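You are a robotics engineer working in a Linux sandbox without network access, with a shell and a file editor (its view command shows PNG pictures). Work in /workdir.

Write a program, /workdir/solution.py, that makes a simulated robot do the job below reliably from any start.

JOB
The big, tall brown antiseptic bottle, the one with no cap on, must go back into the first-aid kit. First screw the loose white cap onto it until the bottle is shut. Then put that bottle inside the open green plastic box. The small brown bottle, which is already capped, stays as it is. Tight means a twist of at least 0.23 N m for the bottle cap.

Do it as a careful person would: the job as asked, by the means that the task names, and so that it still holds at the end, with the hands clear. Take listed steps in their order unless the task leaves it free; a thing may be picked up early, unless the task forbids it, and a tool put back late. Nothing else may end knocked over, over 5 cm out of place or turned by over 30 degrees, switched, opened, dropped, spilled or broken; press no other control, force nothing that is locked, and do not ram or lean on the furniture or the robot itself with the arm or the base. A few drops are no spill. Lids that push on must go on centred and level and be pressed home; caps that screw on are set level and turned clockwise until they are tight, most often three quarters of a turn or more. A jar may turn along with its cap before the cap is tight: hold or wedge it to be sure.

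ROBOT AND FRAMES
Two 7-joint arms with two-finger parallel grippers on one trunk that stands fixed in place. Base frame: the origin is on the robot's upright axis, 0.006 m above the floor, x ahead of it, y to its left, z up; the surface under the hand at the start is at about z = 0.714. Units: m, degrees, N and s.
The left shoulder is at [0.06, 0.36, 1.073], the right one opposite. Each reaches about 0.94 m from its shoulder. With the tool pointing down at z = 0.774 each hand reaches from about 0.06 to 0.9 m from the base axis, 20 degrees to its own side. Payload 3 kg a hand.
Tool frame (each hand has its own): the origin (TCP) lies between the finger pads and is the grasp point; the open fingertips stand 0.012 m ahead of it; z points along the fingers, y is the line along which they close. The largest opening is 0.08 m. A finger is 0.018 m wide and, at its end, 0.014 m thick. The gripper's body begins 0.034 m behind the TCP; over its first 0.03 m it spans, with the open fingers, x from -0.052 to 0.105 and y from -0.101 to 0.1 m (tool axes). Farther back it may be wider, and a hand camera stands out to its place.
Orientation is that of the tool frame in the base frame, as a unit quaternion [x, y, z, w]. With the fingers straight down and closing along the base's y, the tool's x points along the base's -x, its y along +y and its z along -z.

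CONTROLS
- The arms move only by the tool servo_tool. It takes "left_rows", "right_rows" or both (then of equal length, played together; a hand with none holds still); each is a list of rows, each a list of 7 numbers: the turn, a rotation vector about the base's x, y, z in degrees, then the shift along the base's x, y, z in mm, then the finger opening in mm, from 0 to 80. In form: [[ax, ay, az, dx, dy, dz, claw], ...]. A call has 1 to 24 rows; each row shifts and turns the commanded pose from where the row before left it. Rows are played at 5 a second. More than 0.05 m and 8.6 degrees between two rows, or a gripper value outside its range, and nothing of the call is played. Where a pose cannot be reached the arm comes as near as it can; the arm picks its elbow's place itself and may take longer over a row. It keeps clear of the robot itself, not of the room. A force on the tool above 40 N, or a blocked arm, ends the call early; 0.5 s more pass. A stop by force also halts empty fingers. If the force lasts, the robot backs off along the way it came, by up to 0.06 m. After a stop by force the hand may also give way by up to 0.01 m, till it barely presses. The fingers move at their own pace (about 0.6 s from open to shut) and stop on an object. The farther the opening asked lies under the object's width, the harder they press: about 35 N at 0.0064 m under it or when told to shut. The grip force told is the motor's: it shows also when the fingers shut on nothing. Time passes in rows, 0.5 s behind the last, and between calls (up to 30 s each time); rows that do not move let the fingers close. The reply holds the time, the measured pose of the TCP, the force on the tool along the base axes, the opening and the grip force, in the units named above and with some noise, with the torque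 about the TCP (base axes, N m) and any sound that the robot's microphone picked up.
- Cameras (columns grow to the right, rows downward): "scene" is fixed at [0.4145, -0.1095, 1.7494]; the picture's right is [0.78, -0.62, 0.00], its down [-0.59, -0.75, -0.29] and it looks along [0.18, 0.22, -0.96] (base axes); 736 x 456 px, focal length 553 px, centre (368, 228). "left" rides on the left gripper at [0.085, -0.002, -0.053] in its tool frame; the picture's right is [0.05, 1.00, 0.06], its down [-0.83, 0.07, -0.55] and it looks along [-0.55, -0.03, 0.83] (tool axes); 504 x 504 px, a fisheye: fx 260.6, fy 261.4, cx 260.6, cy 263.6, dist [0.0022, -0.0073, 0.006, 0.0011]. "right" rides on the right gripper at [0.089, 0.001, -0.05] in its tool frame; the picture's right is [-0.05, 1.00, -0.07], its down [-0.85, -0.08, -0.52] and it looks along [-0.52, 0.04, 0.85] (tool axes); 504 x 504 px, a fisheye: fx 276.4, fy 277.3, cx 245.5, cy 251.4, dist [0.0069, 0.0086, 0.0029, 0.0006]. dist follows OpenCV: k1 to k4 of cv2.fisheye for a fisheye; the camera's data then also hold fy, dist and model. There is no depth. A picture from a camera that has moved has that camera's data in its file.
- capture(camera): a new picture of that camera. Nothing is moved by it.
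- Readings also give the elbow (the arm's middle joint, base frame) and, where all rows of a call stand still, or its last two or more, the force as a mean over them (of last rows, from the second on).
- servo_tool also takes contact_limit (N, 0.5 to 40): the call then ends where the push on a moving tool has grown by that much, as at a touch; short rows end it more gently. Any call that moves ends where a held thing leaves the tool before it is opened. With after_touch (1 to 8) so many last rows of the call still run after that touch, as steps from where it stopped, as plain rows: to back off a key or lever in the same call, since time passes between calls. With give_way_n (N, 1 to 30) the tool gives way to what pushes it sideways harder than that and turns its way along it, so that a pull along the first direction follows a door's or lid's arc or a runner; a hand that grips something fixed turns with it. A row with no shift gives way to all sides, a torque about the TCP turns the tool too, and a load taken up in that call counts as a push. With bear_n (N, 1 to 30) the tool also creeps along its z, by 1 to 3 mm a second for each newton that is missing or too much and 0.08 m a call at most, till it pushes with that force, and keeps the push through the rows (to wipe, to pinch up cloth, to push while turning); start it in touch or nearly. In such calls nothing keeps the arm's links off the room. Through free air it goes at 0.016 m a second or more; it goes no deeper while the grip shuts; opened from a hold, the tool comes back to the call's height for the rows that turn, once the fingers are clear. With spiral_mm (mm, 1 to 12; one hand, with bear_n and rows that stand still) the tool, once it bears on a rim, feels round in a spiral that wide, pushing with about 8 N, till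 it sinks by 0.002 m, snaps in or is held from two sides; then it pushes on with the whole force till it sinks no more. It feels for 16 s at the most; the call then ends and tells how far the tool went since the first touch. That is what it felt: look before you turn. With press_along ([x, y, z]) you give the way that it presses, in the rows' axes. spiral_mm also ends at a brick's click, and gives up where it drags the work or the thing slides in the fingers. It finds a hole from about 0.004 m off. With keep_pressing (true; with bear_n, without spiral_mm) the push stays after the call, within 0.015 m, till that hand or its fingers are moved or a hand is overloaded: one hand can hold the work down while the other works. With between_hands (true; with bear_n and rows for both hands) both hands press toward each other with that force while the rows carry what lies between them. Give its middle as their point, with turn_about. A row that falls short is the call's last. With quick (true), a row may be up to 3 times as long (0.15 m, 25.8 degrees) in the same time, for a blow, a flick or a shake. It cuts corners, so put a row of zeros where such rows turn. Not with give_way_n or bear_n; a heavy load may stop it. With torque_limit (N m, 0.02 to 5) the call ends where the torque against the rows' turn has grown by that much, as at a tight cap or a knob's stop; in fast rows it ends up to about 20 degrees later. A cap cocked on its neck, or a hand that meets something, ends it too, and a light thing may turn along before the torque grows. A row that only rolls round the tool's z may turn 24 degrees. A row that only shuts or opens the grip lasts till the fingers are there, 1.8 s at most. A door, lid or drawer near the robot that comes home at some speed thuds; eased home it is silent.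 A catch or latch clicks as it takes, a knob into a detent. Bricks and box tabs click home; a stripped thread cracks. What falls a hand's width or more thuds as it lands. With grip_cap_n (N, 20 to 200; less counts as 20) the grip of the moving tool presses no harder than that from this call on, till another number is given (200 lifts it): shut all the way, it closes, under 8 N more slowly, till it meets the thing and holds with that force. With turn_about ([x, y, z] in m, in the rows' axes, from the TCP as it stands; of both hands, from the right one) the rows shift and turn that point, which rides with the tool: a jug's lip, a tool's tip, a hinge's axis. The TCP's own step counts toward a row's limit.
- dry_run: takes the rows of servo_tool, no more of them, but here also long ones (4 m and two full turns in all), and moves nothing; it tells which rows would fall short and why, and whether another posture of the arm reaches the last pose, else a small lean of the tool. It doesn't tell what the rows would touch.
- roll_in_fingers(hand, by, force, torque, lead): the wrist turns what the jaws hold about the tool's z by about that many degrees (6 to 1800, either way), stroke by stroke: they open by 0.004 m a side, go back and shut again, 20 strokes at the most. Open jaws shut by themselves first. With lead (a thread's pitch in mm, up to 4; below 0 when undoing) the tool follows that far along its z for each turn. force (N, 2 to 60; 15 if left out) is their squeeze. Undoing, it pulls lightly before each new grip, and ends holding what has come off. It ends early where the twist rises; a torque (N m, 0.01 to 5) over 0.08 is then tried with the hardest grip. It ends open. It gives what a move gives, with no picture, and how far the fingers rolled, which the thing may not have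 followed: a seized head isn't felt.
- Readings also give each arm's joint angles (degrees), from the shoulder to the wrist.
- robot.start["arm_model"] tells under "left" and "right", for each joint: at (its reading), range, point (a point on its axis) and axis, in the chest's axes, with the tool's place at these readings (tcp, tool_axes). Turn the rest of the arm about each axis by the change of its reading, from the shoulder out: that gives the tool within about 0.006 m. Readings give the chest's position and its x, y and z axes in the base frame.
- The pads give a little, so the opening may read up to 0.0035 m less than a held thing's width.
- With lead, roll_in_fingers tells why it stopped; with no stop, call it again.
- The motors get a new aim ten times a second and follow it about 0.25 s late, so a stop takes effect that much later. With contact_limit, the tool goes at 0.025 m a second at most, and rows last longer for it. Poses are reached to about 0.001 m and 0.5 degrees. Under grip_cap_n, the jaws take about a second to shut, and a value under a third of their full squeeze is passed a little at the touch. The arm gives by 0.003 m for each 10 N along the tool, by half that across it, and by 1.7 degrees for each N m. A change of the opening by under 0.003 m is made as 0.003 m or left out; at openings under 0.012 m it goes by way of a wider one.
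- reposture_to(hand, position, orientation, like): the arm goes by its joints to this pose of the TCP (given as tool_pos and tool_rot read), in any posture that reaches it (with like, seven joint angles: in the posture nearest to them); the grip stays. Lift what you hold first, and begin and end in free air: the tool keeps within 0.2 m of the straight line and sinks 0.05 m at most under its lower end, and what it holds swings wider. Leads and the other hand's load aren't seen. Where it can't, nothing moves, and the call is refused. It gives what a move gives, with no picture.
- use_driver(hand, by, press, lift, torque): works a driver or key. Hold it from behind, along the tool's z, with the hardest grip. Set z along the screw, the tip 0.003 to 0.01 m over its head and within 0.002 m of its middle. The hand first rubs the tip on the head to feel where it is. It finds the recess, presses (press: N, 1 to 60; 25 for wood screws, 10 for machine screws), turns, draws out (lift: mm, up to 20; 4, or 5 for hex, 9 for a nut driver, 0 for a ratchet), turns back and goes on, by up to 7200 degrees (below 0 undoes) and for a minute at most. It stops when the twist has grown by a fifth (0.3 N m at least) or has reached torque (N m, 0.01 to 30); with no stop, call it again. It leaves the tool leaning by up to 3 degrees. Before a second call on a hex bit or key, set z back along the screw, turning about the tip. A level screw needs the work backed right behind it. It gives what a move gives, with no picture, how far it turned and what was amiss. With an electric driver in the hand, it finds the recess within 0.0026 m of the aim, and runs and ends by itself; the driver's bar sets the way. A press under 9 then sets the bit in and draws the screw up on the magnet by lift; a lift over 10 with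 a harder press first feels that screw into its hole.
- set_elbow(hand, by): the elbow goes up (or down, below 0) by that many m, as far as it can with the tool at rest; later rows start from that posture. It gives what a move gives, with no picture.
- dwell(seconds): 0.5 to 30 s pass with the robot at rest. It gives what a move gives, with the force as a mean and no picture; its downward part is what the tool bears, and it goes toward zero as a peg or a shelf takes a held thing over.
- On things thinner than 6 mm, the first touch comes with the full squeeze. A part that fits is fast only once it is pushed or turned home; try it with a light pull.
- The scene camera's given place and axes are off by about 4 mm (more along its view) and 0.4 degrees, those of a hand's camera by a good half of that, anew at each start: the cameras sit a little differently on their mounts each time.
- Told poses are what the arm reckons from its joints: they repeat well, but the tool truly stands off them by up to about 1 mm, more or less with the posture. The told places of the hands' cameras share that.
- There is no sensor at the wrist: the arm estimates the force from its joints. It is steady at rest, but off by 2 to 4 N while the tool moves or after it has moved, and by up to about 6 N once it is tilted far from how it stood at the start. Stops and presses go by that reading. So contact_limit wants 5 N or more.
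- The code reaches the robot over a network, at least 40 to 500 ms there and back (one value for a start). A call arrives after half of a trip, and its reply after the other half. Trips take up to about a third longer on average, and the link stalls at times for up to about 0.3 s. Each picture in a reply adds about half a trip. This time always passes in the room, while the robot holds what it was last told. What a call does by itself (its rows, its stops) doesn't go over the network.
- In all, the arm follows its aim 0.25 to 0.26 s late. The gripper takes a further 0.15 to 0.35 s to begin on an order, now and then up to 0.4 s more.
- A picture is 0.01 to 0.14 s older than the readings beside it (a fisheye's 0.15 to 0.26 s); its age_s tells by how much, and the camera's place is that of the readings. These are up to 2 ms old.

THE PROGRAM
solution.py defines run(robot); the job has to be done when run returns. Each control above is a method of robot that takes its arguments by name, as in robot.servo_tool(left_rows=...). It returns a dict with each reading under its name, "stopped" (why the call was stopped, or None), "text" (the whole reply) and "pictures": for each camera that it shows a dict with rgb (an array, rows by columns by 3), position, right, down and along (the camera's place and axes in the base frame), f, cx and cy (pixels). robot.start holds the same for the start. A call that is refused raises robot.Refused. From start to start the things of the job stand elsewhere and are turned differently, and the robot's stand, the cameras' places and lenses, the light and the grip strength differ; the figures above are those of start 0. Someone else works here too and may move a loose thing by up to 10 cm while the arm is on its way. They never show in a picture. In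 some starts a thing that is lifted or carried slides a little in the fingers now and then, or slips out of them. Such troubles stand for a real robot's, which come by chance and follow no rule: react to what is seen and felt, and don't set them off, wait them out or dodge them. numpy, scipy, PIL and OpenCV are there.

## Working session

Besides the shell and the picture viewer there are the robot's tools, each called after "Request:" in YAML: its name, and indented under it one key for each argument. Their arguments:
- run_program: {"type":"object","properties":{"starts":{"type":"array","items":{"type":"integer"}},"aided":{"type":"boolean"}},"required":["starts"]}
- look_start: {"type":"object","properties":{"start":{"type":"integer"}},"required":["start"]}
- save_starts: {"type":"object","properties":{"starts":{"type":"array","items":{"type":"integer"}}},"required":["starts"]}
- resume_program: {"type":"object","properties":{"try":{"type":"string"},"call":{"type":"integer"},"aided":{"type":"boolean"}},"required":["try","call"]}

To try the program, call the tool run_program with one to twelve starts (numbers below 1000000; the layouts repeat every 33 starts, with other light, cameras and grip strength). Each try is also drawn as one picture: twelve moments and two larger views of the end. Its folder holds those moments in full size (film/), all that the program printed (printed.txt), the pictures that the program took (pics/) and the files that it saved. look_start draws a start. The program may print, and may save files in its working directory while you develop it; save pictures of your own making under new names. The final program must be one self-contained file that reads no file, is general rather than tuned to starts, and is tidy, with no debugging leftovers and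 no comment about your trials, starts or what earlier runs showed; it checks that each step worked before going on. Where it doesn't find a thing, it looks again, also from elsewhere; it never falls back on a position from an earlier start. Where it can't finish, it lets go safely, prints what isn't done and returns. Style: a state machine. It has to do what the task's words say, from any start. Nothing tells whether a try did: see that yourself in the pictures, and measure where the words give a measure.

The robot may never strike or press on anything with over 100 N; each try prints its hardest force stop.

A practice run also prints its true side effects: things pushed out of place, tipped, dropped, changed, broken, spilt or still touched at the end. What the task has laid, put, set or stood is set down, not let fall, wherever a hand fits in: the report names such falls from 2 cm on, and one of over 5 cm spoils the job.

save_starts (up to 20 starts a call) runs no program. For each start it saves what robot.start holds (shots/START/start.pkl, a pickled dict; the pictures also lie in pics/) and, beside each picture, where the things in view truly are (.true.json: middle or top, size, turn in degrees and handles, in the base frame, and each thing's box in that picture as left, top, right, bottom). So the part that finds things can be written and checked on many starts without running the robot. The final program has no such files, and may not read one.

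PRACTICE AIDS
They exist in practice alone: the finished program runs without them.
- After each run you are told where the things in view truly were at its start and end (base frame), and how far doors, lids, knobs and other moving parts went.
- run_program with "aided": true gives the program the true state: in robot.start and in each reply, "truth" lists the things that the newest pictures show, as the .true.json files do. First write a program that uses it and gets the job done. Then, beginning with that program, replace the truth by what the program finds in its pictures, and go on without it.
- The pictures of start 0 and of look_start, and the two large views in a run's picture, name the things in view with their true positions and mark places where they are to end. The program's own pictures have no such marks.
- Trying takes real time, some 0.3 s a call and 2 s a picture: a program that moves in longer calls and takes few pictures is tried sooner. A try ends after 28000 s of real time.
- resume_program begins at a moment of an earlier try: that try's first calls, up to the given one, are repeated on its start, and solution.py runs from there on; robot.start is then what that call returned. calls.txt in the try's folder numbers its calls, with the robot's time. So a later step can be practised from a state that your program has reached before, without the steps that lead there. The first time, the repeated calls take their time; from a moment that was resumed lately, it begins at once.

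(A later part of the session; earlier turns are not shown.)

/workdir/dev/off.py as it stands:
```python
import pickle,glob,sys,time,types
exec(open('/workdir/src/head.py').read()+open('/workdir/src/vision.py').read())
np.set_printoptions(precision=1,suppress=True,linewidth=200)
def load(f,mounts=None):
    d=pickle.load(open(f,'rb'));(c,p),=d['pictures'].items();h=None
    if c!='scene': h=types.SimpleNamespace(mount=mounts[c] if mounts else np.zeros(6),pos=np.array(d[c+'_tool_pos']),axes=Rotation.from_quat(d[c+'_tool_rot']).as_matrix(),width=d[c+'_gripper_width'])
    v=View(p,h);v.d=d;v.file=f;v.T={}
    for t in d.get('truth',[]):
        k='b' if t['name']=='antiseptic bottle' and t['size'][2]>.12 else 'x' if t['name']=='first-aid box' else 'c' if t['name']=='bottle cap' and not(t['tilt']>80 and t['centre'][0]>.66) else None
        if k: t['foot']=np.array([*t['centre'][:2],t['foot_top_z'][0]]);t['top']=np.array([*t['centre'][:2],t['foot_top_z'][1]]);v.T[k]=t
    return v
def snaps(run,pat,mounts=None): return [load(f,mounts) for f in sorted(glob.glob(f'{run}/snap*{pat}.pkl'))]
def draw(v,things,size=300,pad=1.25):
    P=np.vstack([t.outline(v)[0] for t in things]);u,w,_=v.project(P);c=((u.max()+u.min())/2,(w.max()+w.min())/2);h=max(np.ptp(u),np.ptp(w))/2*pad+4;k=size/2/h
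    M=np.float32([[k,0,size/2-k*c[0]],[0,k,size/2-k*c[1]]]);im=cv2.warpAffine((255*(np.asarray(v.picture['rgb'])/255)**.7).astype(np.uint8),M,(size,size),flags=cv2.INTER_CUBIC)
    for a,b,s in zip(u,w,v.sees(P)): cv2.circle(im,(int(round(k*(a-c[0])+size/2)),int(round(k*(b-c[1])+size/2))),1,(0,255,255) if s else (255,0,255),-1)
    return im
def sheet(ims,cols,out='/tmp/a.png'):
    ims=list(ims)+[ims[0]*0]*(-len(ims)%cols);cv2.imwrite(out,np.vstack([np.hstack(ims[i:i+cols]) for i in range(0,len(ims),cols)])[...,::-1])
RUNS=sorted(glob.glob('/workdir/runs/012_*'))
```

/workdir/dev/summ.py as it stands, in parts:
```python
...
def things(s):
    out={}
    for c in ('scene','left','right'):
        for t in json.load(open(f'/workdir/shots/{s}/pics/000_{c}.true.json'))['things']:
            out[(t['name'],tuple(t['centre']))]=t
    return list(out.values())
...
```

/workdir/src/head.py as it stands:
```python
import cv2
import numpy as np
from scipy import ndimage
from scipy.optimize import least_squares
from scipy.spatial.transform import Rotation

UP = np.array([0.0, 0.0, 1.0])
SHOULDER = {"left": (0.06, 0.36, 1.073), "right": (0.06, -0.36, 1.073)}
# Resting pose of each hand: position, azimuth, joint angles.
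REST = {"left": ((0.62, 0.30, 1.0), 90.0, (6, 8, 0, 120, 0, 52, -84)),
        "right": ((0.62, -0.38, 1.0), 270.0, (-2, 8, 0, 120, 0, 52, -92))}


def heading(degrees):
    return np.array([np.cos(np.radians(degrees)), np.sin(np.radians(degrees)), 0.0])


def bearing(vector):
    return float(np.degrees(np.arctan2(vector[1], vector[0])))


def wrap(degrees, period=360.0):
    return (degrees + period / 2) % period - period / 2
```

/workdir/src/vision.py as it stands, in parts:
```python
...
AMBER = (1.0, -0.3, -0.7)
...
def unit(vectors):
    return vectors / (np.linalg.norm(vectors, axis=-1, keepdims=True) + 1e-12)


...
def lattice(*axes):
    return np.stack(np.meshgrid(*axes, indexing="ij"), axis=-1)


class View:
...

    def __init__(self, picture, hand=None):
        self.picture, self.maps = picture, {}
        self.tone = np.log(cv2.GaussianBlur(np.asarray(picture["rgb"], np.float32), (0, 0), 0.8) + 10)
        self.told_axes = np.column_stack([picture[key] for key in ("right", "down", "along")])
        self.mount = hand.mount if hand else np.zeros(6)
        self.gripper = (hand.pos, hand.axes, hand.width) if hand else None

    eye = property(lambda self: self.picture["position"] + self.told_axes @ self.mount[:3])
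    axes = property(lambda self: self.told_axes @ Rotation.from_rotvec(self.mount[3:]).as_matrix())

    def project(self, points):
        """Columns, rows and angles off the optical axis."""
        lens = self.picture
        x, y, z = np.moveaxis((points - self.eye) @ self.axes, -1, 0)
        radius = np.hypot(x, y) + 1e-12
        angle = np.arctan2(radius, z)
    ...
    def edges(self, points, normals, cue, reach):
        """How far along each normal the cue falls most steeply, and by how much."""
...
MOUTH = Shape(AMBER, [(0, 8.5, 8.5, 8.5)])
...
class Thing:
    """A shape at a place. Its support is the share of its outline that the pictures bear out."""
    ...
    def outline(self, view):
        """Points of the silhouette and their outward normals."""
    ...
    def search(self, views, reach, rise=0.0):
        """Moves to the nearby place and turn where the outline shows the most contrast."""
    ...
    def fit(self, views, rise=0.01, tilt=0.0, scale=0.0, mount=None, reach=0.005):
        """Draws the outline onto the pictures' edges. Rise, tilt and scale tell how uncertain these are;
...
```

View /tmp/a.png

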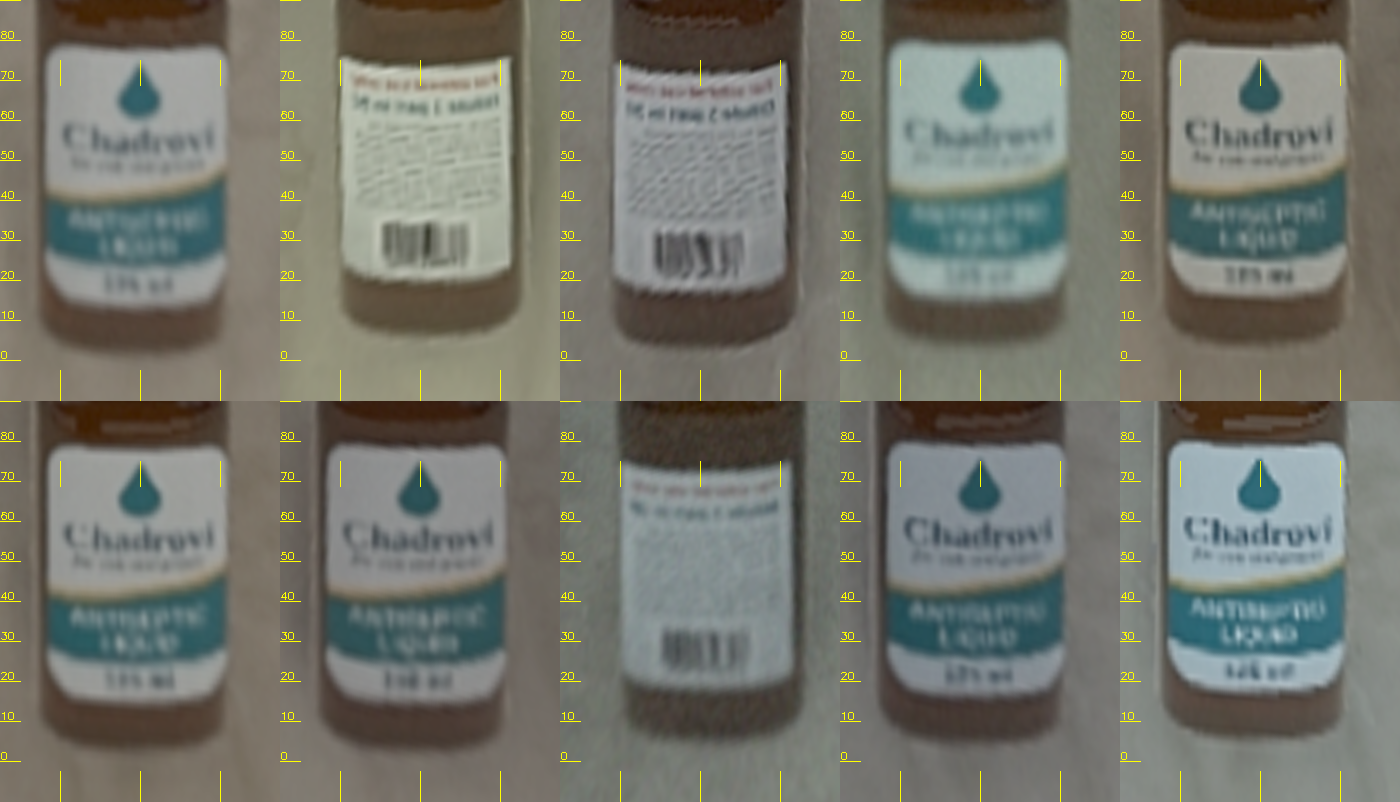

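```bash
cd /workdir; cat > /tmp/t3.py <<'E'
exec(open('/workdir/dev/off.py').read())
ims=[];M={}
for run in RUNS:
    m={'left':np.zeros(6),'right':np.zeros(6)}
    V=snaps(run,'_calib',m);T=V[0].T['b']
    d=Thing(MOUTH,T['top']).search(V[2:3],.006).fit(V,rise=0,mount=m['left'],scale=.05,reach=.006).fit(V,rise=0,mount=m['left'],scale=.05,reach=.003)
    M[run]=m['left'];v=V[2];pos,A,w=v.gripper;print(run[-3:],m['left']*1000,w)
    g=lattice(np.arange(.02,-.03,-.0002),np.arange(-.07,.07,.0002))
    P=pos+g[...,:1]*A[:,2]+g[...,1:]*A[:,1]+.009*A[:,0];u,w,_=v.project(P)
    im=cv2.remap((255*(np.asarray(v.picture['rgb'])/255)**.55).astype(np.uint8),u.astype('f'),w.astype('f'),cv2.INTER_CUBIC)
    for z in (12,0,-10): cv2.line(im,(170,(20-z)*5),(530,(20-z)*5),(255,255,0))
    for y in (-50,-40,40,50): cv2.line(im,(350+5*y,0),(350+5*y,30),(255,255,0))
    ims.append(np.hstack([im[:,:220],im[:,-220:]]))
sheet(ims,3);pickle.dump(M,open('/tmp/mounts.pkl','wb'))
E
python3 /tmp/t3.py
```

```text
100 [-1.7 -1.1 -5.8 -1.   8.1  4.6] 0.0798
114 [ -3.3  -4.6  -3.8 -13.2   9.4   1.8] 0.0796
116 [-0.7  1.  -0.9 -1.1 -2.7 -4.9] 0.08
129 [-4.1 -3.  -2.2  1.5 -3.4  1.8] 0.08
151 [-2.9  1.3  1.8 -0.9  1.6 -1.5] 0.0801
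159 [-1.1 -3.  -0.1 -5.9  3.   0.8] 0.0801
205 [-1.6 -2.8 -4.5 -0.1  3.1  1.2] 0.08
317 [-0.9  1.   1.6 -8.3 12.   7.7] 0.0799
423 [ 0.  -2.4  0.9 -9.2  3.7  2.7] 0.08
555 [-1.5  1.2  7.7  5.2 -2.   2.1] 0.0799
```

View /tmp/a.png

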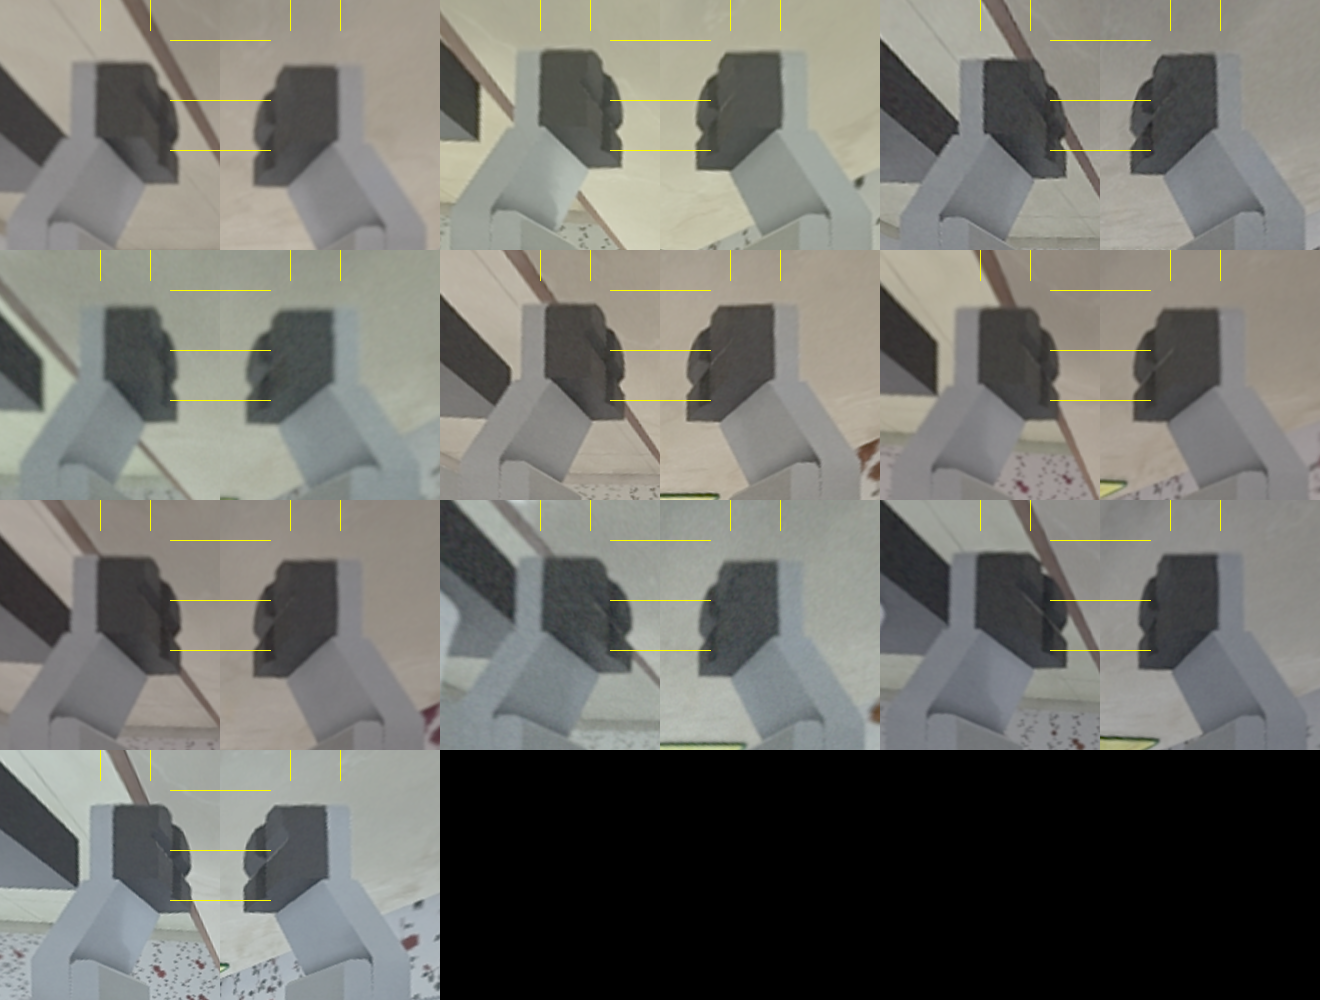

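```bash
cd /workdir; cat > /tmp/t4.py <<'E'
exec(open('/workdir/dev/off.py').read())
M=pickle.load(open('/tmp/mounts.pkl','rb'));DARK=(-.33,-.34,-.33)
def pads(g):
    a,yo,zt,zb,yi=g;P=[];Tn=[]
    for s in(1,-1):
        c=np.array([(a,s*yi,zt),(a,s*yo,zt),(a,s*yo,zb),(-a,s*yo,zb),(-a,s*yi,zb)])/1000
        for p,q in zip(c,c[1:]):
            for t in np.linspace(.2,.8,6): P.append(p+t*(q-p));Tn.append(s*unit(q-p))
    return np.array(P),np.array(Tn)
D=[];g0=np.array([9,49.5,8.3,-6.5,41.5])
for run in RUNS:
    m={'left':M[run].copy()};V=snaps(run,'_calib',m);T=V[0].T['b']
    d=Thing(MOUTH,T['top']).fit(V,rise=0,scale=.05,reach=.003);E=[];F=[]
    for v in V:
        p,n=d.outline(v);t,f=v.edges(p,n,AMBER,.001);q=p+t[:,None]*n;E.append((unit((q-v.eye)@v.axes),n@v.axes,(p-d.origin)/d.scale,f>.1))
        pos,A,w=v.gripper;P,Tn=pads(g0);p=pos+P@A.T;n=unit(np.cross(Tn@A.T,p-v.eye));t,f=v.edges(p,n,DARK,.004);q=p+t[:,None]*n;F.append((unit((q-v.eye)@v.axes),n@v.axes,f>.15))
    D.append((V,T,E,F,d))
def cam(v,m): return v.picture['position']+v.told_axes@m[:3]/1000,v.told_axes@Rotation.from_rotvec(m[3:]/1000).as_matrix()
def miss(p,eye,ax,ray,n):
    l=(p-eye)@ax;return np.sum((l-ray*np.linalg.norm(l,axis=1)[:,None])*n,1)*1000
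def res(x,split=False):
    g=np.r_[x[:4],41.5];P,_=pads(g);R=[];S=[]
    for i,(V,T,E,F,d) in enumerate(D):
        y=x[4+10*i:14+10*i];m=y[:6];C=T['top']+y[6:9]/1000
        for v,e,f in zip(V,E,F):
            eye,ax=cam(v,m);R.append(miss(C+e[2]*y[9],eye,ax,e[0],e[1])*e[3]/.4)
            pos,A,w=v.gripper;S.append(miss(pos+P@A.T,eye,ax,f[0],f[1])*f[2]/.3)
        R.append(np.r_[m[:3]/2.5,m[3:]/5,y[6:9]/.7]*.7)
    return (R,S) if split else np.concatenate(R+S)
x0=np.r_[g0[:4],np.concatenate([np.r_[M[r]*1000,0,0,0,.96] for r in RUNS])]
s=least_squares(res,x0,loss='soft_l1');np.set_printoptions(precision=2);print(s.x[:4]);print(s.x[4:].reshape(-1,10));print(s.x[4:].reshape(-1,10).mean(0),s.x[4:].reshape(-1,10).std(0))
R,S=res(s.x,True);S=np.array(S)*.3;print(np.median(S,0).reshape(8,6),np.median(np.abs(S)))
E
python3 /tmp/t4.py
```

```text
[ 9.24 48.54 10.71 -3.18]
[[-1.93 -0.77 -0.57 10.4   7.79 -1.32 -0.67 -0.19 -3.14  0.93]
 [-3.52 -4.13 -0.51 -5.59  8.29 -3.91 -0.39  1.14 -1.53  0.96]
 [-0.63  0.3   1.35  2.67 -2.67  1.75 -0.16  0.21 -2.09  0.96]
 [-4.32 -3.97 -0.32  6.97 -2.66 -3.89 -0.45  0.44 -2.45  0.93]
 [-3.46  0.57  3.36  2.91  4.43 -5.52 -0.52  0.46 -1.96  0.96]
 [-0.76 -1.98  3.98  5.18  1.26  0.06 -0.36  0.14 -2.34  0.94]
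 [-2.06 -2.19 -0.48  9.86  3.06 -7.5  -0.23  0.48 -2.37  0.95]
 [-1.18  0.85  4.93 -1.02 11.79  0.31 -0.41 -0.03 -2.2   0.94]
 [-0.41 -1.77  4.61  0.62  4.64 -1.64  0.02 -0.18 -1.86  0.95]
 [-1.72 -0.89  7.31  5.35 -0.93 -1.3  -0.49  0.03 -2.37  0.96]]
[-2.   -1.4   2.37  3.74  3.5  -2.3  -0.36  0.25 -2.23  0.95] [1.29 1.66 2.7  4.67 4.62 2.72 0.19 0.38 0.41 0.01]
[[ 0.02  0.01 -0.04 -0.04 -0.01  0.02]
 [ 0.07  0.05  0.02 -0.   -0.01 -0.04]
 [ 0.02  0.05  0.02 -0.01 -0.01 -0.03]
 [ 0.   -0.03 -0.01 -0.   -0.01  0.01]
 [ 0.    0.    0.    0.    0.    0.03]
 [ 0.02 -0.01 -0.03 -0.05 -0.04 -0.08]
 [-0.06 -0.07 -0.02 -0.02  0.    0.02]
 [ 0.    0.    0.    0.    0.01  0.11]] 0.17499849528868872
```

```bash
cd /workdir; cat >> /tmp/t4.py <<'E'
print(np.median(S.reshape(10,4,8,6),axis=(1,3)))
E
python3 /tmp/t4.py | tail -10; python3 - <<'E'
import pickle,numpy as np,cv2
from scipy.optimize import least_squares
out=[]
for s in range(20):
  for c in('left','right'):
    p=pickle.load(open(f'/workdir/shots/{s}/start.pkl','rb'))['pictures'][c];g=np.asarray(p['rgb']).mean(2).astype('f')
    a=np.radians(np.arange(0,360,1.));r=np.arange(240,340,.25)
    u=(p['cx']+np.outer(np.cos(a),r)).astype('f');v=(p['cy']+np.outer(np.sin(a),r)*p['fy']/p['f']).astype('f');P=cv2.remap(g,u,v,cv2.INTER_LINEAR,borderValue=np.nan)
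    e=[]
    for i in range(360):
        q=P[i][~np.isnan(P[i])]
        if len(q)<80 or q[-20:].max()>10: continue
        k=np.nonzero(q>14)[0]
        if len(k)==0 or k[-1]<30: continue
        k=k[-1];top=q[k-24:k-14].mean()
        if top<50: continue
        k=np.nonzero(q>top/2)[0][-1];e.append((a[i],r[k]))
    e=np.array(e);f=least_squares(lambda x:x[0]+x[1]*np.cos(e[:,0])+x[2]*np.sin(e[:,0])-e[:,1],[280,0,0],loss='soft_l1',f_scale=.3);out.append([f.x[0]/p['f'],*f.x[1:]])
out=np.array(out);print(np.median(out,0),out.std(0),out.min(0))
E
```

```text
[[ 0.09 -0.11  0.13  0.    0.09 -0.11 -0.02  0.08]
 [-0.12  0.09 -0.04 -0.51 -0.03 -0.06  0.16 -0.08]
 [ 0.03 -0.04  0.08  0.    0.19 -0.11 -0.11 -0.11]
 [ 0.12 -0.02 -0.06  0.02  0.12 -0.13  0.18  0.03]
 [-0.1  -0.01 -0.1  -0.    0.03  0.04  0.07  0.03]
 [-0.01  0.06 -0.07 -0.07  0.01 -0.07 -0.1  -0.03]
 [ 0.    0.07  0.03  0.    0.02  0.   -0.15 -0.03]
 [-0.07 -0.02  0.02 -0.03 -0.01  0.03 -0.09  0.1 ]
 [ 0.01  0.09  0.03  0.   -0.04 -0.04 -0.14  0.  ]
 [-0.12  0.07 -0.09 -0.08 -0.08  0.16  0.13 -0.08]]
[ 1.14299458 -0.0085348   0.02036743] [0.03272253 0.04429015 0.0460744 ] [ 1.04091286 -0.09287915 -0.10235874]
```

```bash
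cd /workdir; sed -i 's/ + lens\["cx"\] - 0.5,/ + lens["cx"],/; s/ + lens\["cy"\] - 0.5, angle/ + lens["cy"], angle/' src/vision.py; python3 /tmp/t3.py >/dev/null; python3 /tmp/t4.py | head -12
cat > src/vision.py <<'E'


# ---------------------------------------------------------------- pictures

# Weights on the logarithms of red, green and blue that make a thing stand out from its surroundings.
AMBER = (1.0, -0.3, -0.7)
BROWN = (0.5, -0.5, -0.7)
PALE = (-0.5, 0.3, 1.0)
GREEN = (-1.0, 1.3, -0.3)
DARK = (-0.3, -0.4, -0.3)


class View:
    """A picture with the pose of its camera."""

    def __init__(self, picture, hand=None):
        self.lens, self.hand, self.maps = picture, hand, {}
        self.tone = np.log(cv2.GaussianBlur(np.asarray(picture["rgb"], np.float32), (0, 0), 0.8) + 10)
        self.axes = np.column_stack([picture[key] for key in ("right", "down", "along")])
        self.eye = np.array(picture["position"], float)
        if hand:
            self.tool_pos, self.tool_axes, self.opening = hand.pos, hand.axes, hand.width
            self.eye += hand.axes @ hand.camera_offset

    def project(self, points):
        """Columns, rows and angles off the optical axis."""
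        lens = self.lens
        x, y, z = np.moveaxis((points - self.eye) @ self.axes, -1, 0)
        radius = np.hypot(x, y) + 1e-12
        angle = np.arctan2(radius, z)
        if lens.get("model") == "fisheye":
            spread = angle * np.polyval([*lens["dist"][::-1], 1.0], angle ** 2) / radius
        else:
            spread = 1 / np.maximum(z, 1e-6)
        return lens["f"] * x * spread + lens["cx"], lens.get("fy", lens["f"]) * y * spread + lens["cy"], angle

    def sample(self, points, cue):
        if cue not in self.maps:
            self.maps[cue] = self.tone @ np.float32(cue)
        columns, rows, _ = self.project(points)
        return ndimage.map_coordinates(self.maps[cue], [rows, columns], order=1, mode="nearest")

    def sees(self, points):
        """Which points lie in the picture and are not hidden by the camera's own gripper."""
        columns, rows, angle = self.project(points)
        height, width, _ = self.tone.shape
        seen = (angle < 1.0) & (columns > 3) & (columns < width - 4) & (rows > 3) & (rows < height - 4)
        if self.hand:
            eye, local = (self.eye - self.tool_pos) @ self.tool_axes, (points - self.tool_pos) @ self.tool_axes
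            for plane in (0.010, -0.010):
                share = (eye[0] - plane) / np.maximum(eye[0] - local[..., 0], 1e-6)
                aside = np.abs(eye[1] + share * (local[..., 1] - eye[1])) - self.opening / 2
                ahead = eye[2] + share * (local[..., 2] - eye[2])
                finger = (ahead < 0.013) & (np.abs(aside - 0.006 + 0.7 * np.minimum(ahead + 0.002, 0)) < 0.009)
                seen &= ~((share < 1) & (finger | (ahead < -0.036)))
        return seen

    def pixel(self, points):
        """The size of a pixel at those points."""
        return np.linalg.norm(points - self.eye, axis=-1) / self.lens["f"]

    def edges(self, points, normals, cue, reach):
        """How far along each normal the cue falls most steeply, and by how much."""
        pixel = self.pixel(points)
        count = int(max(4, 2 * reach / pixel.mean()))
        steps = np.arange(-count - 3, count + 4) / 2
        profile = self.sample(points[:, None] + (pixel[:, None] * steps)[..., None] * normals[:, None], cue)
        fall = profile[:, :-4] - profile[:, 4:]
        best = 1 + np.argmax((fall * (1 - 2 * (steps[2:-2] / count) ** 2))[:, 1:-1], axis=1)
        before, peak, after = (fall[np.arange(len(best)), best + k] for k in (-1, 0, 1))
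        fine = np.clip((after - before) / np.maximum(2 * (2 * peak - before - after), 1e-6), -1, 1)
        return (steps[best + 2] + fine / 2) * pixel, peak

    def spots(self, centres, radius, margin, cue):
        """How far a ball at each centre stands out from a ring round it; 0 where it is out of sight."""
        across = unit(np.cross(centres - self.eye, self.axes[:, 1]))
        along = np.cross(across, unit(centres - self.eye))
        ring = [np.cos(a) * across + np.sin(a) * along for a in np.radians(np.arange(0, 360, 36))]
        inside = np.sort([self.sample(centres + 0.5 * radius * way, cue) for way in ring[::2]], axis=0)
        outside = np.sort([self.sample(centres + (radius + margin) * way, cue) for way in ring], axis=0)
        return (inside[1] - outside[-3]) * self.sees(centres)


class Border:
    """The border of a patch: a path in mm that runs anticlockwise round it, seen from the side that it faces."""

    def __init__(self, cue, path, faces=None):
        path = np.array(path) / 1000
        path = np.vstack([np.linspace(a, b, 2 + int(norm(b - a) / 0.002))[:-1] for a, b in zip(path, path[1:])] + [path[-1:]])
        self.cue, self.faces = cue, faces
        self.points, self.tangents = (path[1:] + path[:-1]) / 2, np.diff(path, axis=0)

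    def trace(self, eye):
        rays = unit(eye - self.points)
        shown = np.full(len(rays), True) if self.faces is None else rays @ self.faces > 0.12
        return self.points[shown], unit(np.cross(self.tangents, rays))[shown]


class Solid:
    """A stack of rings, of which the silhouette shows."""

    def __init__(self, cue, rings):
        rings = np.array(rings, float)
        levels = np.linspace(rings[0, 0], rings[-1, 0], 2 + int((rings[-1, 0] - rings[0, 0]) / 4))
        mesh = np.array([ring(*(np.interp(level, rings[:, 0], column) for column in rings.T))[:-1] for level in levels])
        mesh = np.concatenate([mesh[:1] * UP, mesh, mesh[-1:] * UP]) / 1000
        beside = np.roll(mesh, -1, axis=1)
        faces = unit(np.cross(beside[:-1] - mesh[1:], beside[1:] - mesh[:-1]))
        level_edges = ((mesh + beside)[1:-1] / 2, faces[:-1], faces[1:])
        rising_edges = ((mesh[1:-2] + mesh[2:-1]) / 2, faces[1:-1], np.roll(faces, 1, axis=1)[1:-1])
        self.cue = cue
        self.points, self.first, self.second = (np.concatenate(pair).reshape(-1, 3) for pair in zip(level_edges, rising_edges))

    def trace(self, eye):
        one, other = (np.sum(faces * (eye - self.points), axis=1, keepdims=True) for faces in (self.first, self.second))
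        shown = (one * other < 0)[:, 0]
        return self.points[shown], unit(self.first * np.abs(other) + self.second * np.abs(one))[shown]


def ring(level, length, width=None, corner=None):
    """A closed path round a circle, or round a rounded rectangle with those half sides."""
    width, corner = width or length, corner or length
    ways = np.array([heading(angle)[:2] for angle in range(1, 360, 2)])
    path = np.vstack([[length, 0], np.sign(ways) * [length - corner, width - corner] + corner * ways, [length, 0]])
    run = np.r_[0, np.cumsum(norm(np.diff(path, axis=0)))]
    marks = np.linspace(0, run[-1], 49)
    return np.column_stack([np.interp(marks, run, path[:, 0]), np.interp(marks, run, path[:, 1]), np.full(49, level)])


class Thing:
    """A model at a pose. Its support is the share of its outline that the pictures bear out."""

    def __init__(self, parts, origin, axes=np.eye(3)):
        self.parts, self.origin, self.axes = parts, np.array(origin, float), axes
        self.scale, self.support, self.contrast = 1.0, 0.0, 0.0

    yaw = property(lambda self: bearing(self.axes[:, 0]))

    def outlines(self, view):
        """For each part: the outline points in sight, their outward normals and its cue."""
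        for part in self.parts:
            points, normals = part.trace((view.eye - self.origin) @ self.axes / self.scale)
            points, normals = self.origin + self.scale * points @ self.axes.T, normals @ self.axes.T
            seen = view.sees(points)
            if seen.any():
                yield points[seen], normals[seen], part.cue

    def search(self, views, reach, rise=0.0, turns=(0,), step=0.002):
        """Moves to the nearby place and turn where the outline shows the most contrast."""
        level, upward = (step * np.arange(-round(span / step), round(span / step) + 1) for span in (reach, rise))
        shifts, options = lattice(level, level, upward).reshape(-1, 1, 3), []
        for turn in turns:
            trial = Thing(self.parts, self.origin, turned(turn) @ self.axes)
            total, count = np.zeros(len(shifts)), 20
            for view in views:
                for points, normals, cue in trial.outlines(view):
                    at, gap = points[::2] + shifts, (normals * np.maximum(0.7 * step, 1.2 * view.pixel(points))[:, None])[::2]
                    total += np.tanh((view.sample(at - gap, cue) - view.sample(at + gap, cue)) / 0.25).sum(axis=1)
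                    count += len(gap)
            options.append((total.max() / np.sqrt(count), self.origin + shifts[total.argmax(), 0], trial.axes))
        self.contrast, self.origin, self.axes = max(options, key=lambda option: option[0])
        return self

    def fit(self, views, rise=0.0, turn=0.0, tilt=0.0, scale=0.02, reach=0.003):
        """Draws the outline onto the pictures' edges. Rise, turn, tilt and scale say how uncertain these are."""
        freedom, change = np.array([0.05, 0.05, rise, tilt, tilt, turn, scale]), np.zeros(7)
        self.support = 0.0
        for span in reach * np.array([1, 1, 0.6, 0.4, 0.4]):
            found = [self.measure(view, *outline, span) for view in views for outline in self.outlines(view)]
            if sum(len(misses) for _, misses, _ in found) < 16:
                return self
            slopes, misses, falls = map(np.concatenate, zip(*found))
            slopes, step = slopes * freedom, np.zeros(7)
            for tolerance in (4, 2, 1, 0.6):
                weights = np.clip(falls / 0.15, 0, 1) ** 2 / (1 + ((misses - slopes @ step) / tolerance) ** 2) / 4
                step = np.linalg.solve((slopes.T * weights) @ slopes + np.eye(7), (slopes.T * weights) @ misses - change)
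            self.support = np.mean((falls > 0.06) & (np.abs(misses - slopes @ step) < 1.5))
            change += step
            step *= freedom
            self.origin, self.scale = self.origin + step[:3], self.scale * (1 + step[6])
            self.axes = Rotation.from_rotvec(step[3:6]).as_matrix() @ self.axes
        return self

    def measure(self, view, points, normals, cue, span):
        """For each outline point: how it moves with the pose, how far its edge lies off (in pixels), and its contrast."""
        misses, falls = view.edges(points, normals, cue, span)
        arms, pixel = points - self.origin, np.maximum(view.pixel(points), 0.0005)
        slopes = np.column_stack([normals, np.cross(arms, normals), np.sum(arms * normals, axis=1)])
        return slopes / pixel[:, None], misses / pixel, falls


def peaks(score, places, count):
    """The places of the highest local maxima."""
    found = np.argwhere((score == ndimage.maximum_filter(score, 7)) & (score > 0))
    return [places[tuple(at)] for at in sorted(found, key=lambda at: -score[tuple(at)])[:count]]
E
cat >> src/head.py <<'E'


def norm(vectors):
    return np.linalg.norm(vectors, axis=-1)


def unit(vectors):
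    return vectors / (norm(vectors)[..., None] + 1e-12)


def turned(degrees):
    return Rotation.from_euler("z", degrees, degrees=True).as_matrix()


def lattice(*axes):
    return np.stack(np.meshgrid(*axes, indexing="ij"), axis=-1)
E
python3 - <<'E'
s=open('/workdir/dev/off.py').read()
s=s.replace("mount=mounts[c] if mounts else np.zeros(6)","camera_offset=mounts[c] if mounts else np.zeros(3)").replace("np.vstack([t.outline(v)[0] for t in things])","np.vstack([o[0] for t in things for o in t.outlines(v)]+[t.origin for t in things])").replace("v.picture","v.lens")
open('/workdir/dev/off.py','w').write(s)
E
cat > /tmp/t5.py <<'E'
exec(open('/workdir/dev/off.py').read())
PAD=np.array([(9.2,42.5,11.5),(9.2,48.5,11.5),(9.2,48.5,-2.4),(-9.2,48.5,-2.4),(-9.2,42.5,-2.4)])
PADS=[Border(DARK,PAD[::-1]),Border(DARK,PAD*[1,-1,1])]
np.set_printoptions(precision=2);ims=[]
for c in('left','right'):
    O=[]
    for s in range(40):
        d=pickle.load(open(f'/workdir/shots/{s}/start.pkl','rb'));v=View(d['pictures'][c]);pos=np.array(d[c+'_tool_pos']);A=Rotation.from_quat(d[c+'_tool_rot']).as_matrix()
        t=Thing(PADS,pos,A).search([v],.008,.008).fit([v],rise=.05,turn=.005,tilt=.005,scale=0);O.append([*((pos-t.origin)@A*1000),t.support,*(Rotation.from_matrix(A.T@t.axes).as_rotvec()*1000)])
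        if t.support<.9: ims.append(draw(v,[t],400,1.1)[130:270])
    O=np.array(O);print(c,O.mean(0),O.std(0),O.min(0),O.max(0),sep='\n')
for run in RUNS:
    O=[]
    for v in snaps(run,'left_*'):
        if v.opening<.079: continue
        pos,A=v.tool_pos,v.tool_axes;v.hand=None;t=Thing(PADS,pos,A).search([v],.008,.008).fit([v],rise=.05,turn=.005,tilt=.005,scale=0);O.append([*((pos-t.origin)@A*1000),t.support])
    O=np.array(O);print(run[-3:],len(O),np.median(O,0),O.std(0),O[0]-np.median(O,0))
if ims: sheet(ims,3)
E
python3 /tmp/t5.py
```

```text
[ 9.23 48.52 10.9  -2.98]
[[-1.92 -0.79 -0.35  9.03  9.46 -1.44 -0.67 -0.19 -3.31  0.93]
 [-3.53 -4.12 -0.29 -6.73 10.3  -4.13 -0.39  1.14 -1.71  0.96]
 [-0.63  0.3   1.56  1.32 -0.84  1.4  -0.17  0.21 -2.25  0.96]
 [-4.31 -3.99 -0.11  5.64 -0.79 -4.02 -0.44  0.44 -2.62  0.92]
 [-3.42  0.54  3.59  1.44  6.06 -5.65 -0.52  0.46 -2.14  0.96]
 [-0.73 -1.96  4.21  3.83  3.08 -0.17 -0.36  0.14 -2.52  0.94]
 [-2.04 -2.19 -0.26  8.49  4.75 -7.69 -0.23  0.48 -2.54  0.95]
 [-1.18  0.83  5.14 -2.31 13.68  0.02 -0.41 -0.03 -2.37  0.93]
 [-0.4  -1.78  4.82 -0.66  6.39 -1.92  0.02 -0.18 -2.03  0.95]
 [-1.67 -0.91  7.51  4.1   0.6  -1.33 -0.48  0.03 -2.54  0.96]]
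[-1.98 -1.41  2.58  2.42  5.27 -2.49 -0.37  0.25 -2.4   0.95] [1.29 1.66 2.7  4.62 4.65 2.68 0.19 0.38 0.41 0.01]
left
[-0.61 -0.51  2.43  1.   -0.05 -0.02  0.01]
[1.87 1.19 2.64 0.01 0.95 0.05 0.51]
[-4.21 -2.74 -3.27  0.96 -2.   -0.14 -0.87]
[3.78 1.71 8.87 1.   1.6  0.1  1.13]
right
[-0.03 -0.74  2.91  0.99 -0.02 -0.02  0.02]
[2.24 1.2  2.23 0.01 0.94 0.06 0.51]
[-4.72 -4.36 -2.95  0.96 -1.6  -0.16 -1.26]
[4.78 1.08 8.58 1.   2.35 0.1  0.95]
100 13 [ 0.96 -0.56  1.68  1.  ] [0.26 0.29 0.33 0.04] [ 0.   -0.28  0.34 -0.02]
114 13 [ 3.18 -2.13  2.32  1.  ] [0.36 0.37 0.26 0.03] [-0.39  0.05  0.23  0.  ]
116 13 [-1.31 -0.62  1.89  1.  ] [1.87 1.25 1.28 0.09] [0.43 0.   0.22 0.  ]
129 13 [ 2.95 -4.65  3.64  1.  ] [0.26 0.28 0.27 0.03] [0.09 0.   0.19 0.  ]
151 13 [-2.6  -2.26  3.39  1.  ] [0.24 0.39 0.22 0.04] [ 0.27  0.04 -0.04  0.  ]
159 10 [-0.32 -0.69  5.56  1.  ] [2.14 1.29 1.14 0.08] [ 0.34 -0.08  0.19  0.  ]
205 10 [ 2.39 -0.94  2.61  1.  ] [0.3  0.2  0.42 0.05] [ 0.35 -0.16  0.74  0.  ]
317 13 [-3.93  0.19  4.1   1.  ] [0.23 0.22 0.17 0.04] [ 0.09 -0.33 -0.04  0.  ]
423 10 [-1.48  0.79  5.65  1.  ] [0.3  0.31 0.28 0.05] [ 0.02  0.08  0.37 -0.04]
555 10 [-3.29 -1.59  7.47  1.  ] [2.04 1.37 1.06 0.1 ] [0.28 0.01 0.48 0.  ]
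```

```bash
cd /workdir; cat > src/things.py <<'E'


# ---------------------------------------------------------------- things

PAD = np.array([(9.2, 42.5, 8.7), (9.2, 48.5, 8.7), (9.2, 48.5, -5.2), (-9.2, 48.5, -5.2), (-9.2, 42.5, -5.2)])
PADS = [Border(DARK, PAD[::-1]), Border(DARK, PAD * [1, -1, 1])]
MOUTH = [Border(AMBER, ring(0, 8.1), UP)]
CAP_TOP = [Border(PALE, ring(0, 11.4), UP)]
E
python3 - <<'E'
s=open('/workdir/dev/off.py').read()
s=s.replace("open('/workdir/src/vision.py').read())","open('/workdir/src/vision.py').read()+open('/workdir/src/things.py').read())")
s+='''
def offsets(run):
    m={}
    for c in('left','right'):
        v=load(sorted(glob.glob(f'{run}/snap*_{c}_*.pkl'))[0]);v.hand=None
        t=Thing(PADS,v.tool_pos,v.tool_axes).search([v],.008,.008).fit([v],rise=.05,turn=.005,tilt=.005,scale=0);m[c]=(v.tool_pos-t.origin)@v.tool_axes
    return m
'''
open('/workdir/dev/off.py','w').write(s)
E
cat > /tmp/t6.py <<'E'
exec(open('/workdir/dev/off.py').read())
np.set_printoptions(precision=2);O=[];acc={}
for run in RUNS:
    m=offsets(run);V=snaps(run,'_calib',m);T=V[0].T['b'];o=[]
    for sel in([1,3],[1,2]):
        U=[V[i] for i in sel];d=Thing(MOUTH,T['top']).search(U,.006,.006).fit(U,rise=.01);o+=[*(d.origin-T['top'])*1000,d.scale]
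    top=d.origin
    U=snaps(run,'_neck',m);d=Thing(MOUTH,T['top']).search(U,.006,.006).fit(U,rise=.01);o+=[*(d.origin-U[0].T['b']['top'])*1000,d.support]
    U=snaps(run,'_cap',m);C=U[0].T['c']['top'];d=Thing(CAP_TOP,C).search(U,.006,.006).fit(U,rise=.01);o+=[*(d.origin-C)*1000,d.scale,d.support];O.append(o)
    for k,v in enumerate((V[0],V[1],V[3])):
        A=turned(T['yaw']);sg=np.sign((v.eye-top)@A[:,1]);g=lattice(np.arange(.095,-.005,-.00025),np.arange(-.035,.035,.00025))
        P=T['foot']+[-.0004,.0003,0]+g[...,:1]*UP-sg*g[...,1:]*A[:,0]+sg*.0155*A[:,1];u,w,_=v.project(P)
        acc.setdefault((sg,k),[]).append(cv2.remap((255*(np.asarray(v.lens['rgb'])/255)**.7).astype(np.uint8),u.astype('f'),w.astype('f'),cv2.INTER_CUBIC))
O=np.array(O);print(O);print(O.mean(0));print(O.std(0));ims=[]
for k in sorted(acc):
    im=np.mean(acc[k],0).astype(np.uint8);print(k,len(acc[k]))
    for z in range(0,100,10): cv2.line(im,(0,(95-z)*4),(35,(95-z)*4),(255,255,0));cv2.line(im,(135,(95-z)*4),(145,(95-z)*4),(255,255,0));cv2.putText(im,str(z),(0,(95-z)*4-2),0,.35,(255,255,0))
    for x in (-20,20): cv2.line(im,(140+4*x,60),(140+4*x,110),(255,255,0))
    ims.append(im)
sheet(ims,6)
E
python3 /tmp/t6.py
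```

```text
[[-0.56 -0.04 -1.08  1.   -1.31 -0.07 -0.2   0.99  0.11 -0.39 -0.87  0.99 -0.71  0.03 -1.12  1.01  1.  ]
 [-0.09  1.35  0.36  1.01 -0.62  1.55  0.83  1.   -0.52 -0.22 -0.76  1.   -1.17 -0.39 -0.98  1.01  1.  ]
 [-0.3   0.26 -0.49  1.01  0.02  0.23 -0.72  1.01 -1.13  1.87  2.23  0.99 -0.48  0.23 -0.8   1.    1.  ]
 [-0.3   0.41 -0.78  1.   -0.39  0.36 -0.71  0.99  1.2  -1.01 -1.53  0.97  0.32  1.05 -0.3   1.01  1.  ]
 [-0.41  0.52 -0.15  1.02 -0.45  0.59 -0.12  1.01 -0.32  0.38 -0.1   0.99 -0.15  0.27 -0.2   1.01  1.  ]
 [-0.31  0.31 -0.7   1.   -0.64  0.21 -0.32  0.99 -0.01 -0.09 -0.84  1.   -1.06  0.16 -0.46  1.01  0.99]
 [-0.16  0.62 -1.47  1.01 -0.46  0.5  -1.08  1.   -0.78 -0.02 -1.03  0.98 -0.45  0.06 -1.82  1.01  1.  ]
 [-0.34  0.05 -0.33  1.   -1.27  0.22  0.43  0.99 -1.02 -3.66 -2.05  0.98 -0.56 -1.09 -1.66  1.01  0.79]
 [ 0.25 -0.03 -0.29  1.    0.01  0.18  0.1   1.   -0.01 -2.84 -2.22  0.99 -0.15  0.92  1.21  1.    1.  ]
 [-0.46 -0.17 -0.85  1.01 -0.5   0.12 -1.04  1.01 -1.64 -3.13 -4.58  0.95 -1.44 -1.94 -1.54  1.01  0.87]]
[-0.27  0.33 -0.58  1.01 -0.56  0.39 -0.28  1.   -0.41 -0.91 -1.17  0.98 -0.58 -0.07 -0.77  1.01  0.97]
[0.21 0.42 0.49 0.01 0.42 0.43 0.59 0.01 0.76 1.67 1.63 0.01 0.5  0.85 0.85 0.   0.07]
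(np.float64(-1.0), 0) 7
(np.float64(-1.0), 1) 7
(np.float64(-1.0), 2) 3
(np.float64(1.0), 0) 3
(np.float64(1.0), 1) 3
(np.float64(1.0), 2) 7
```

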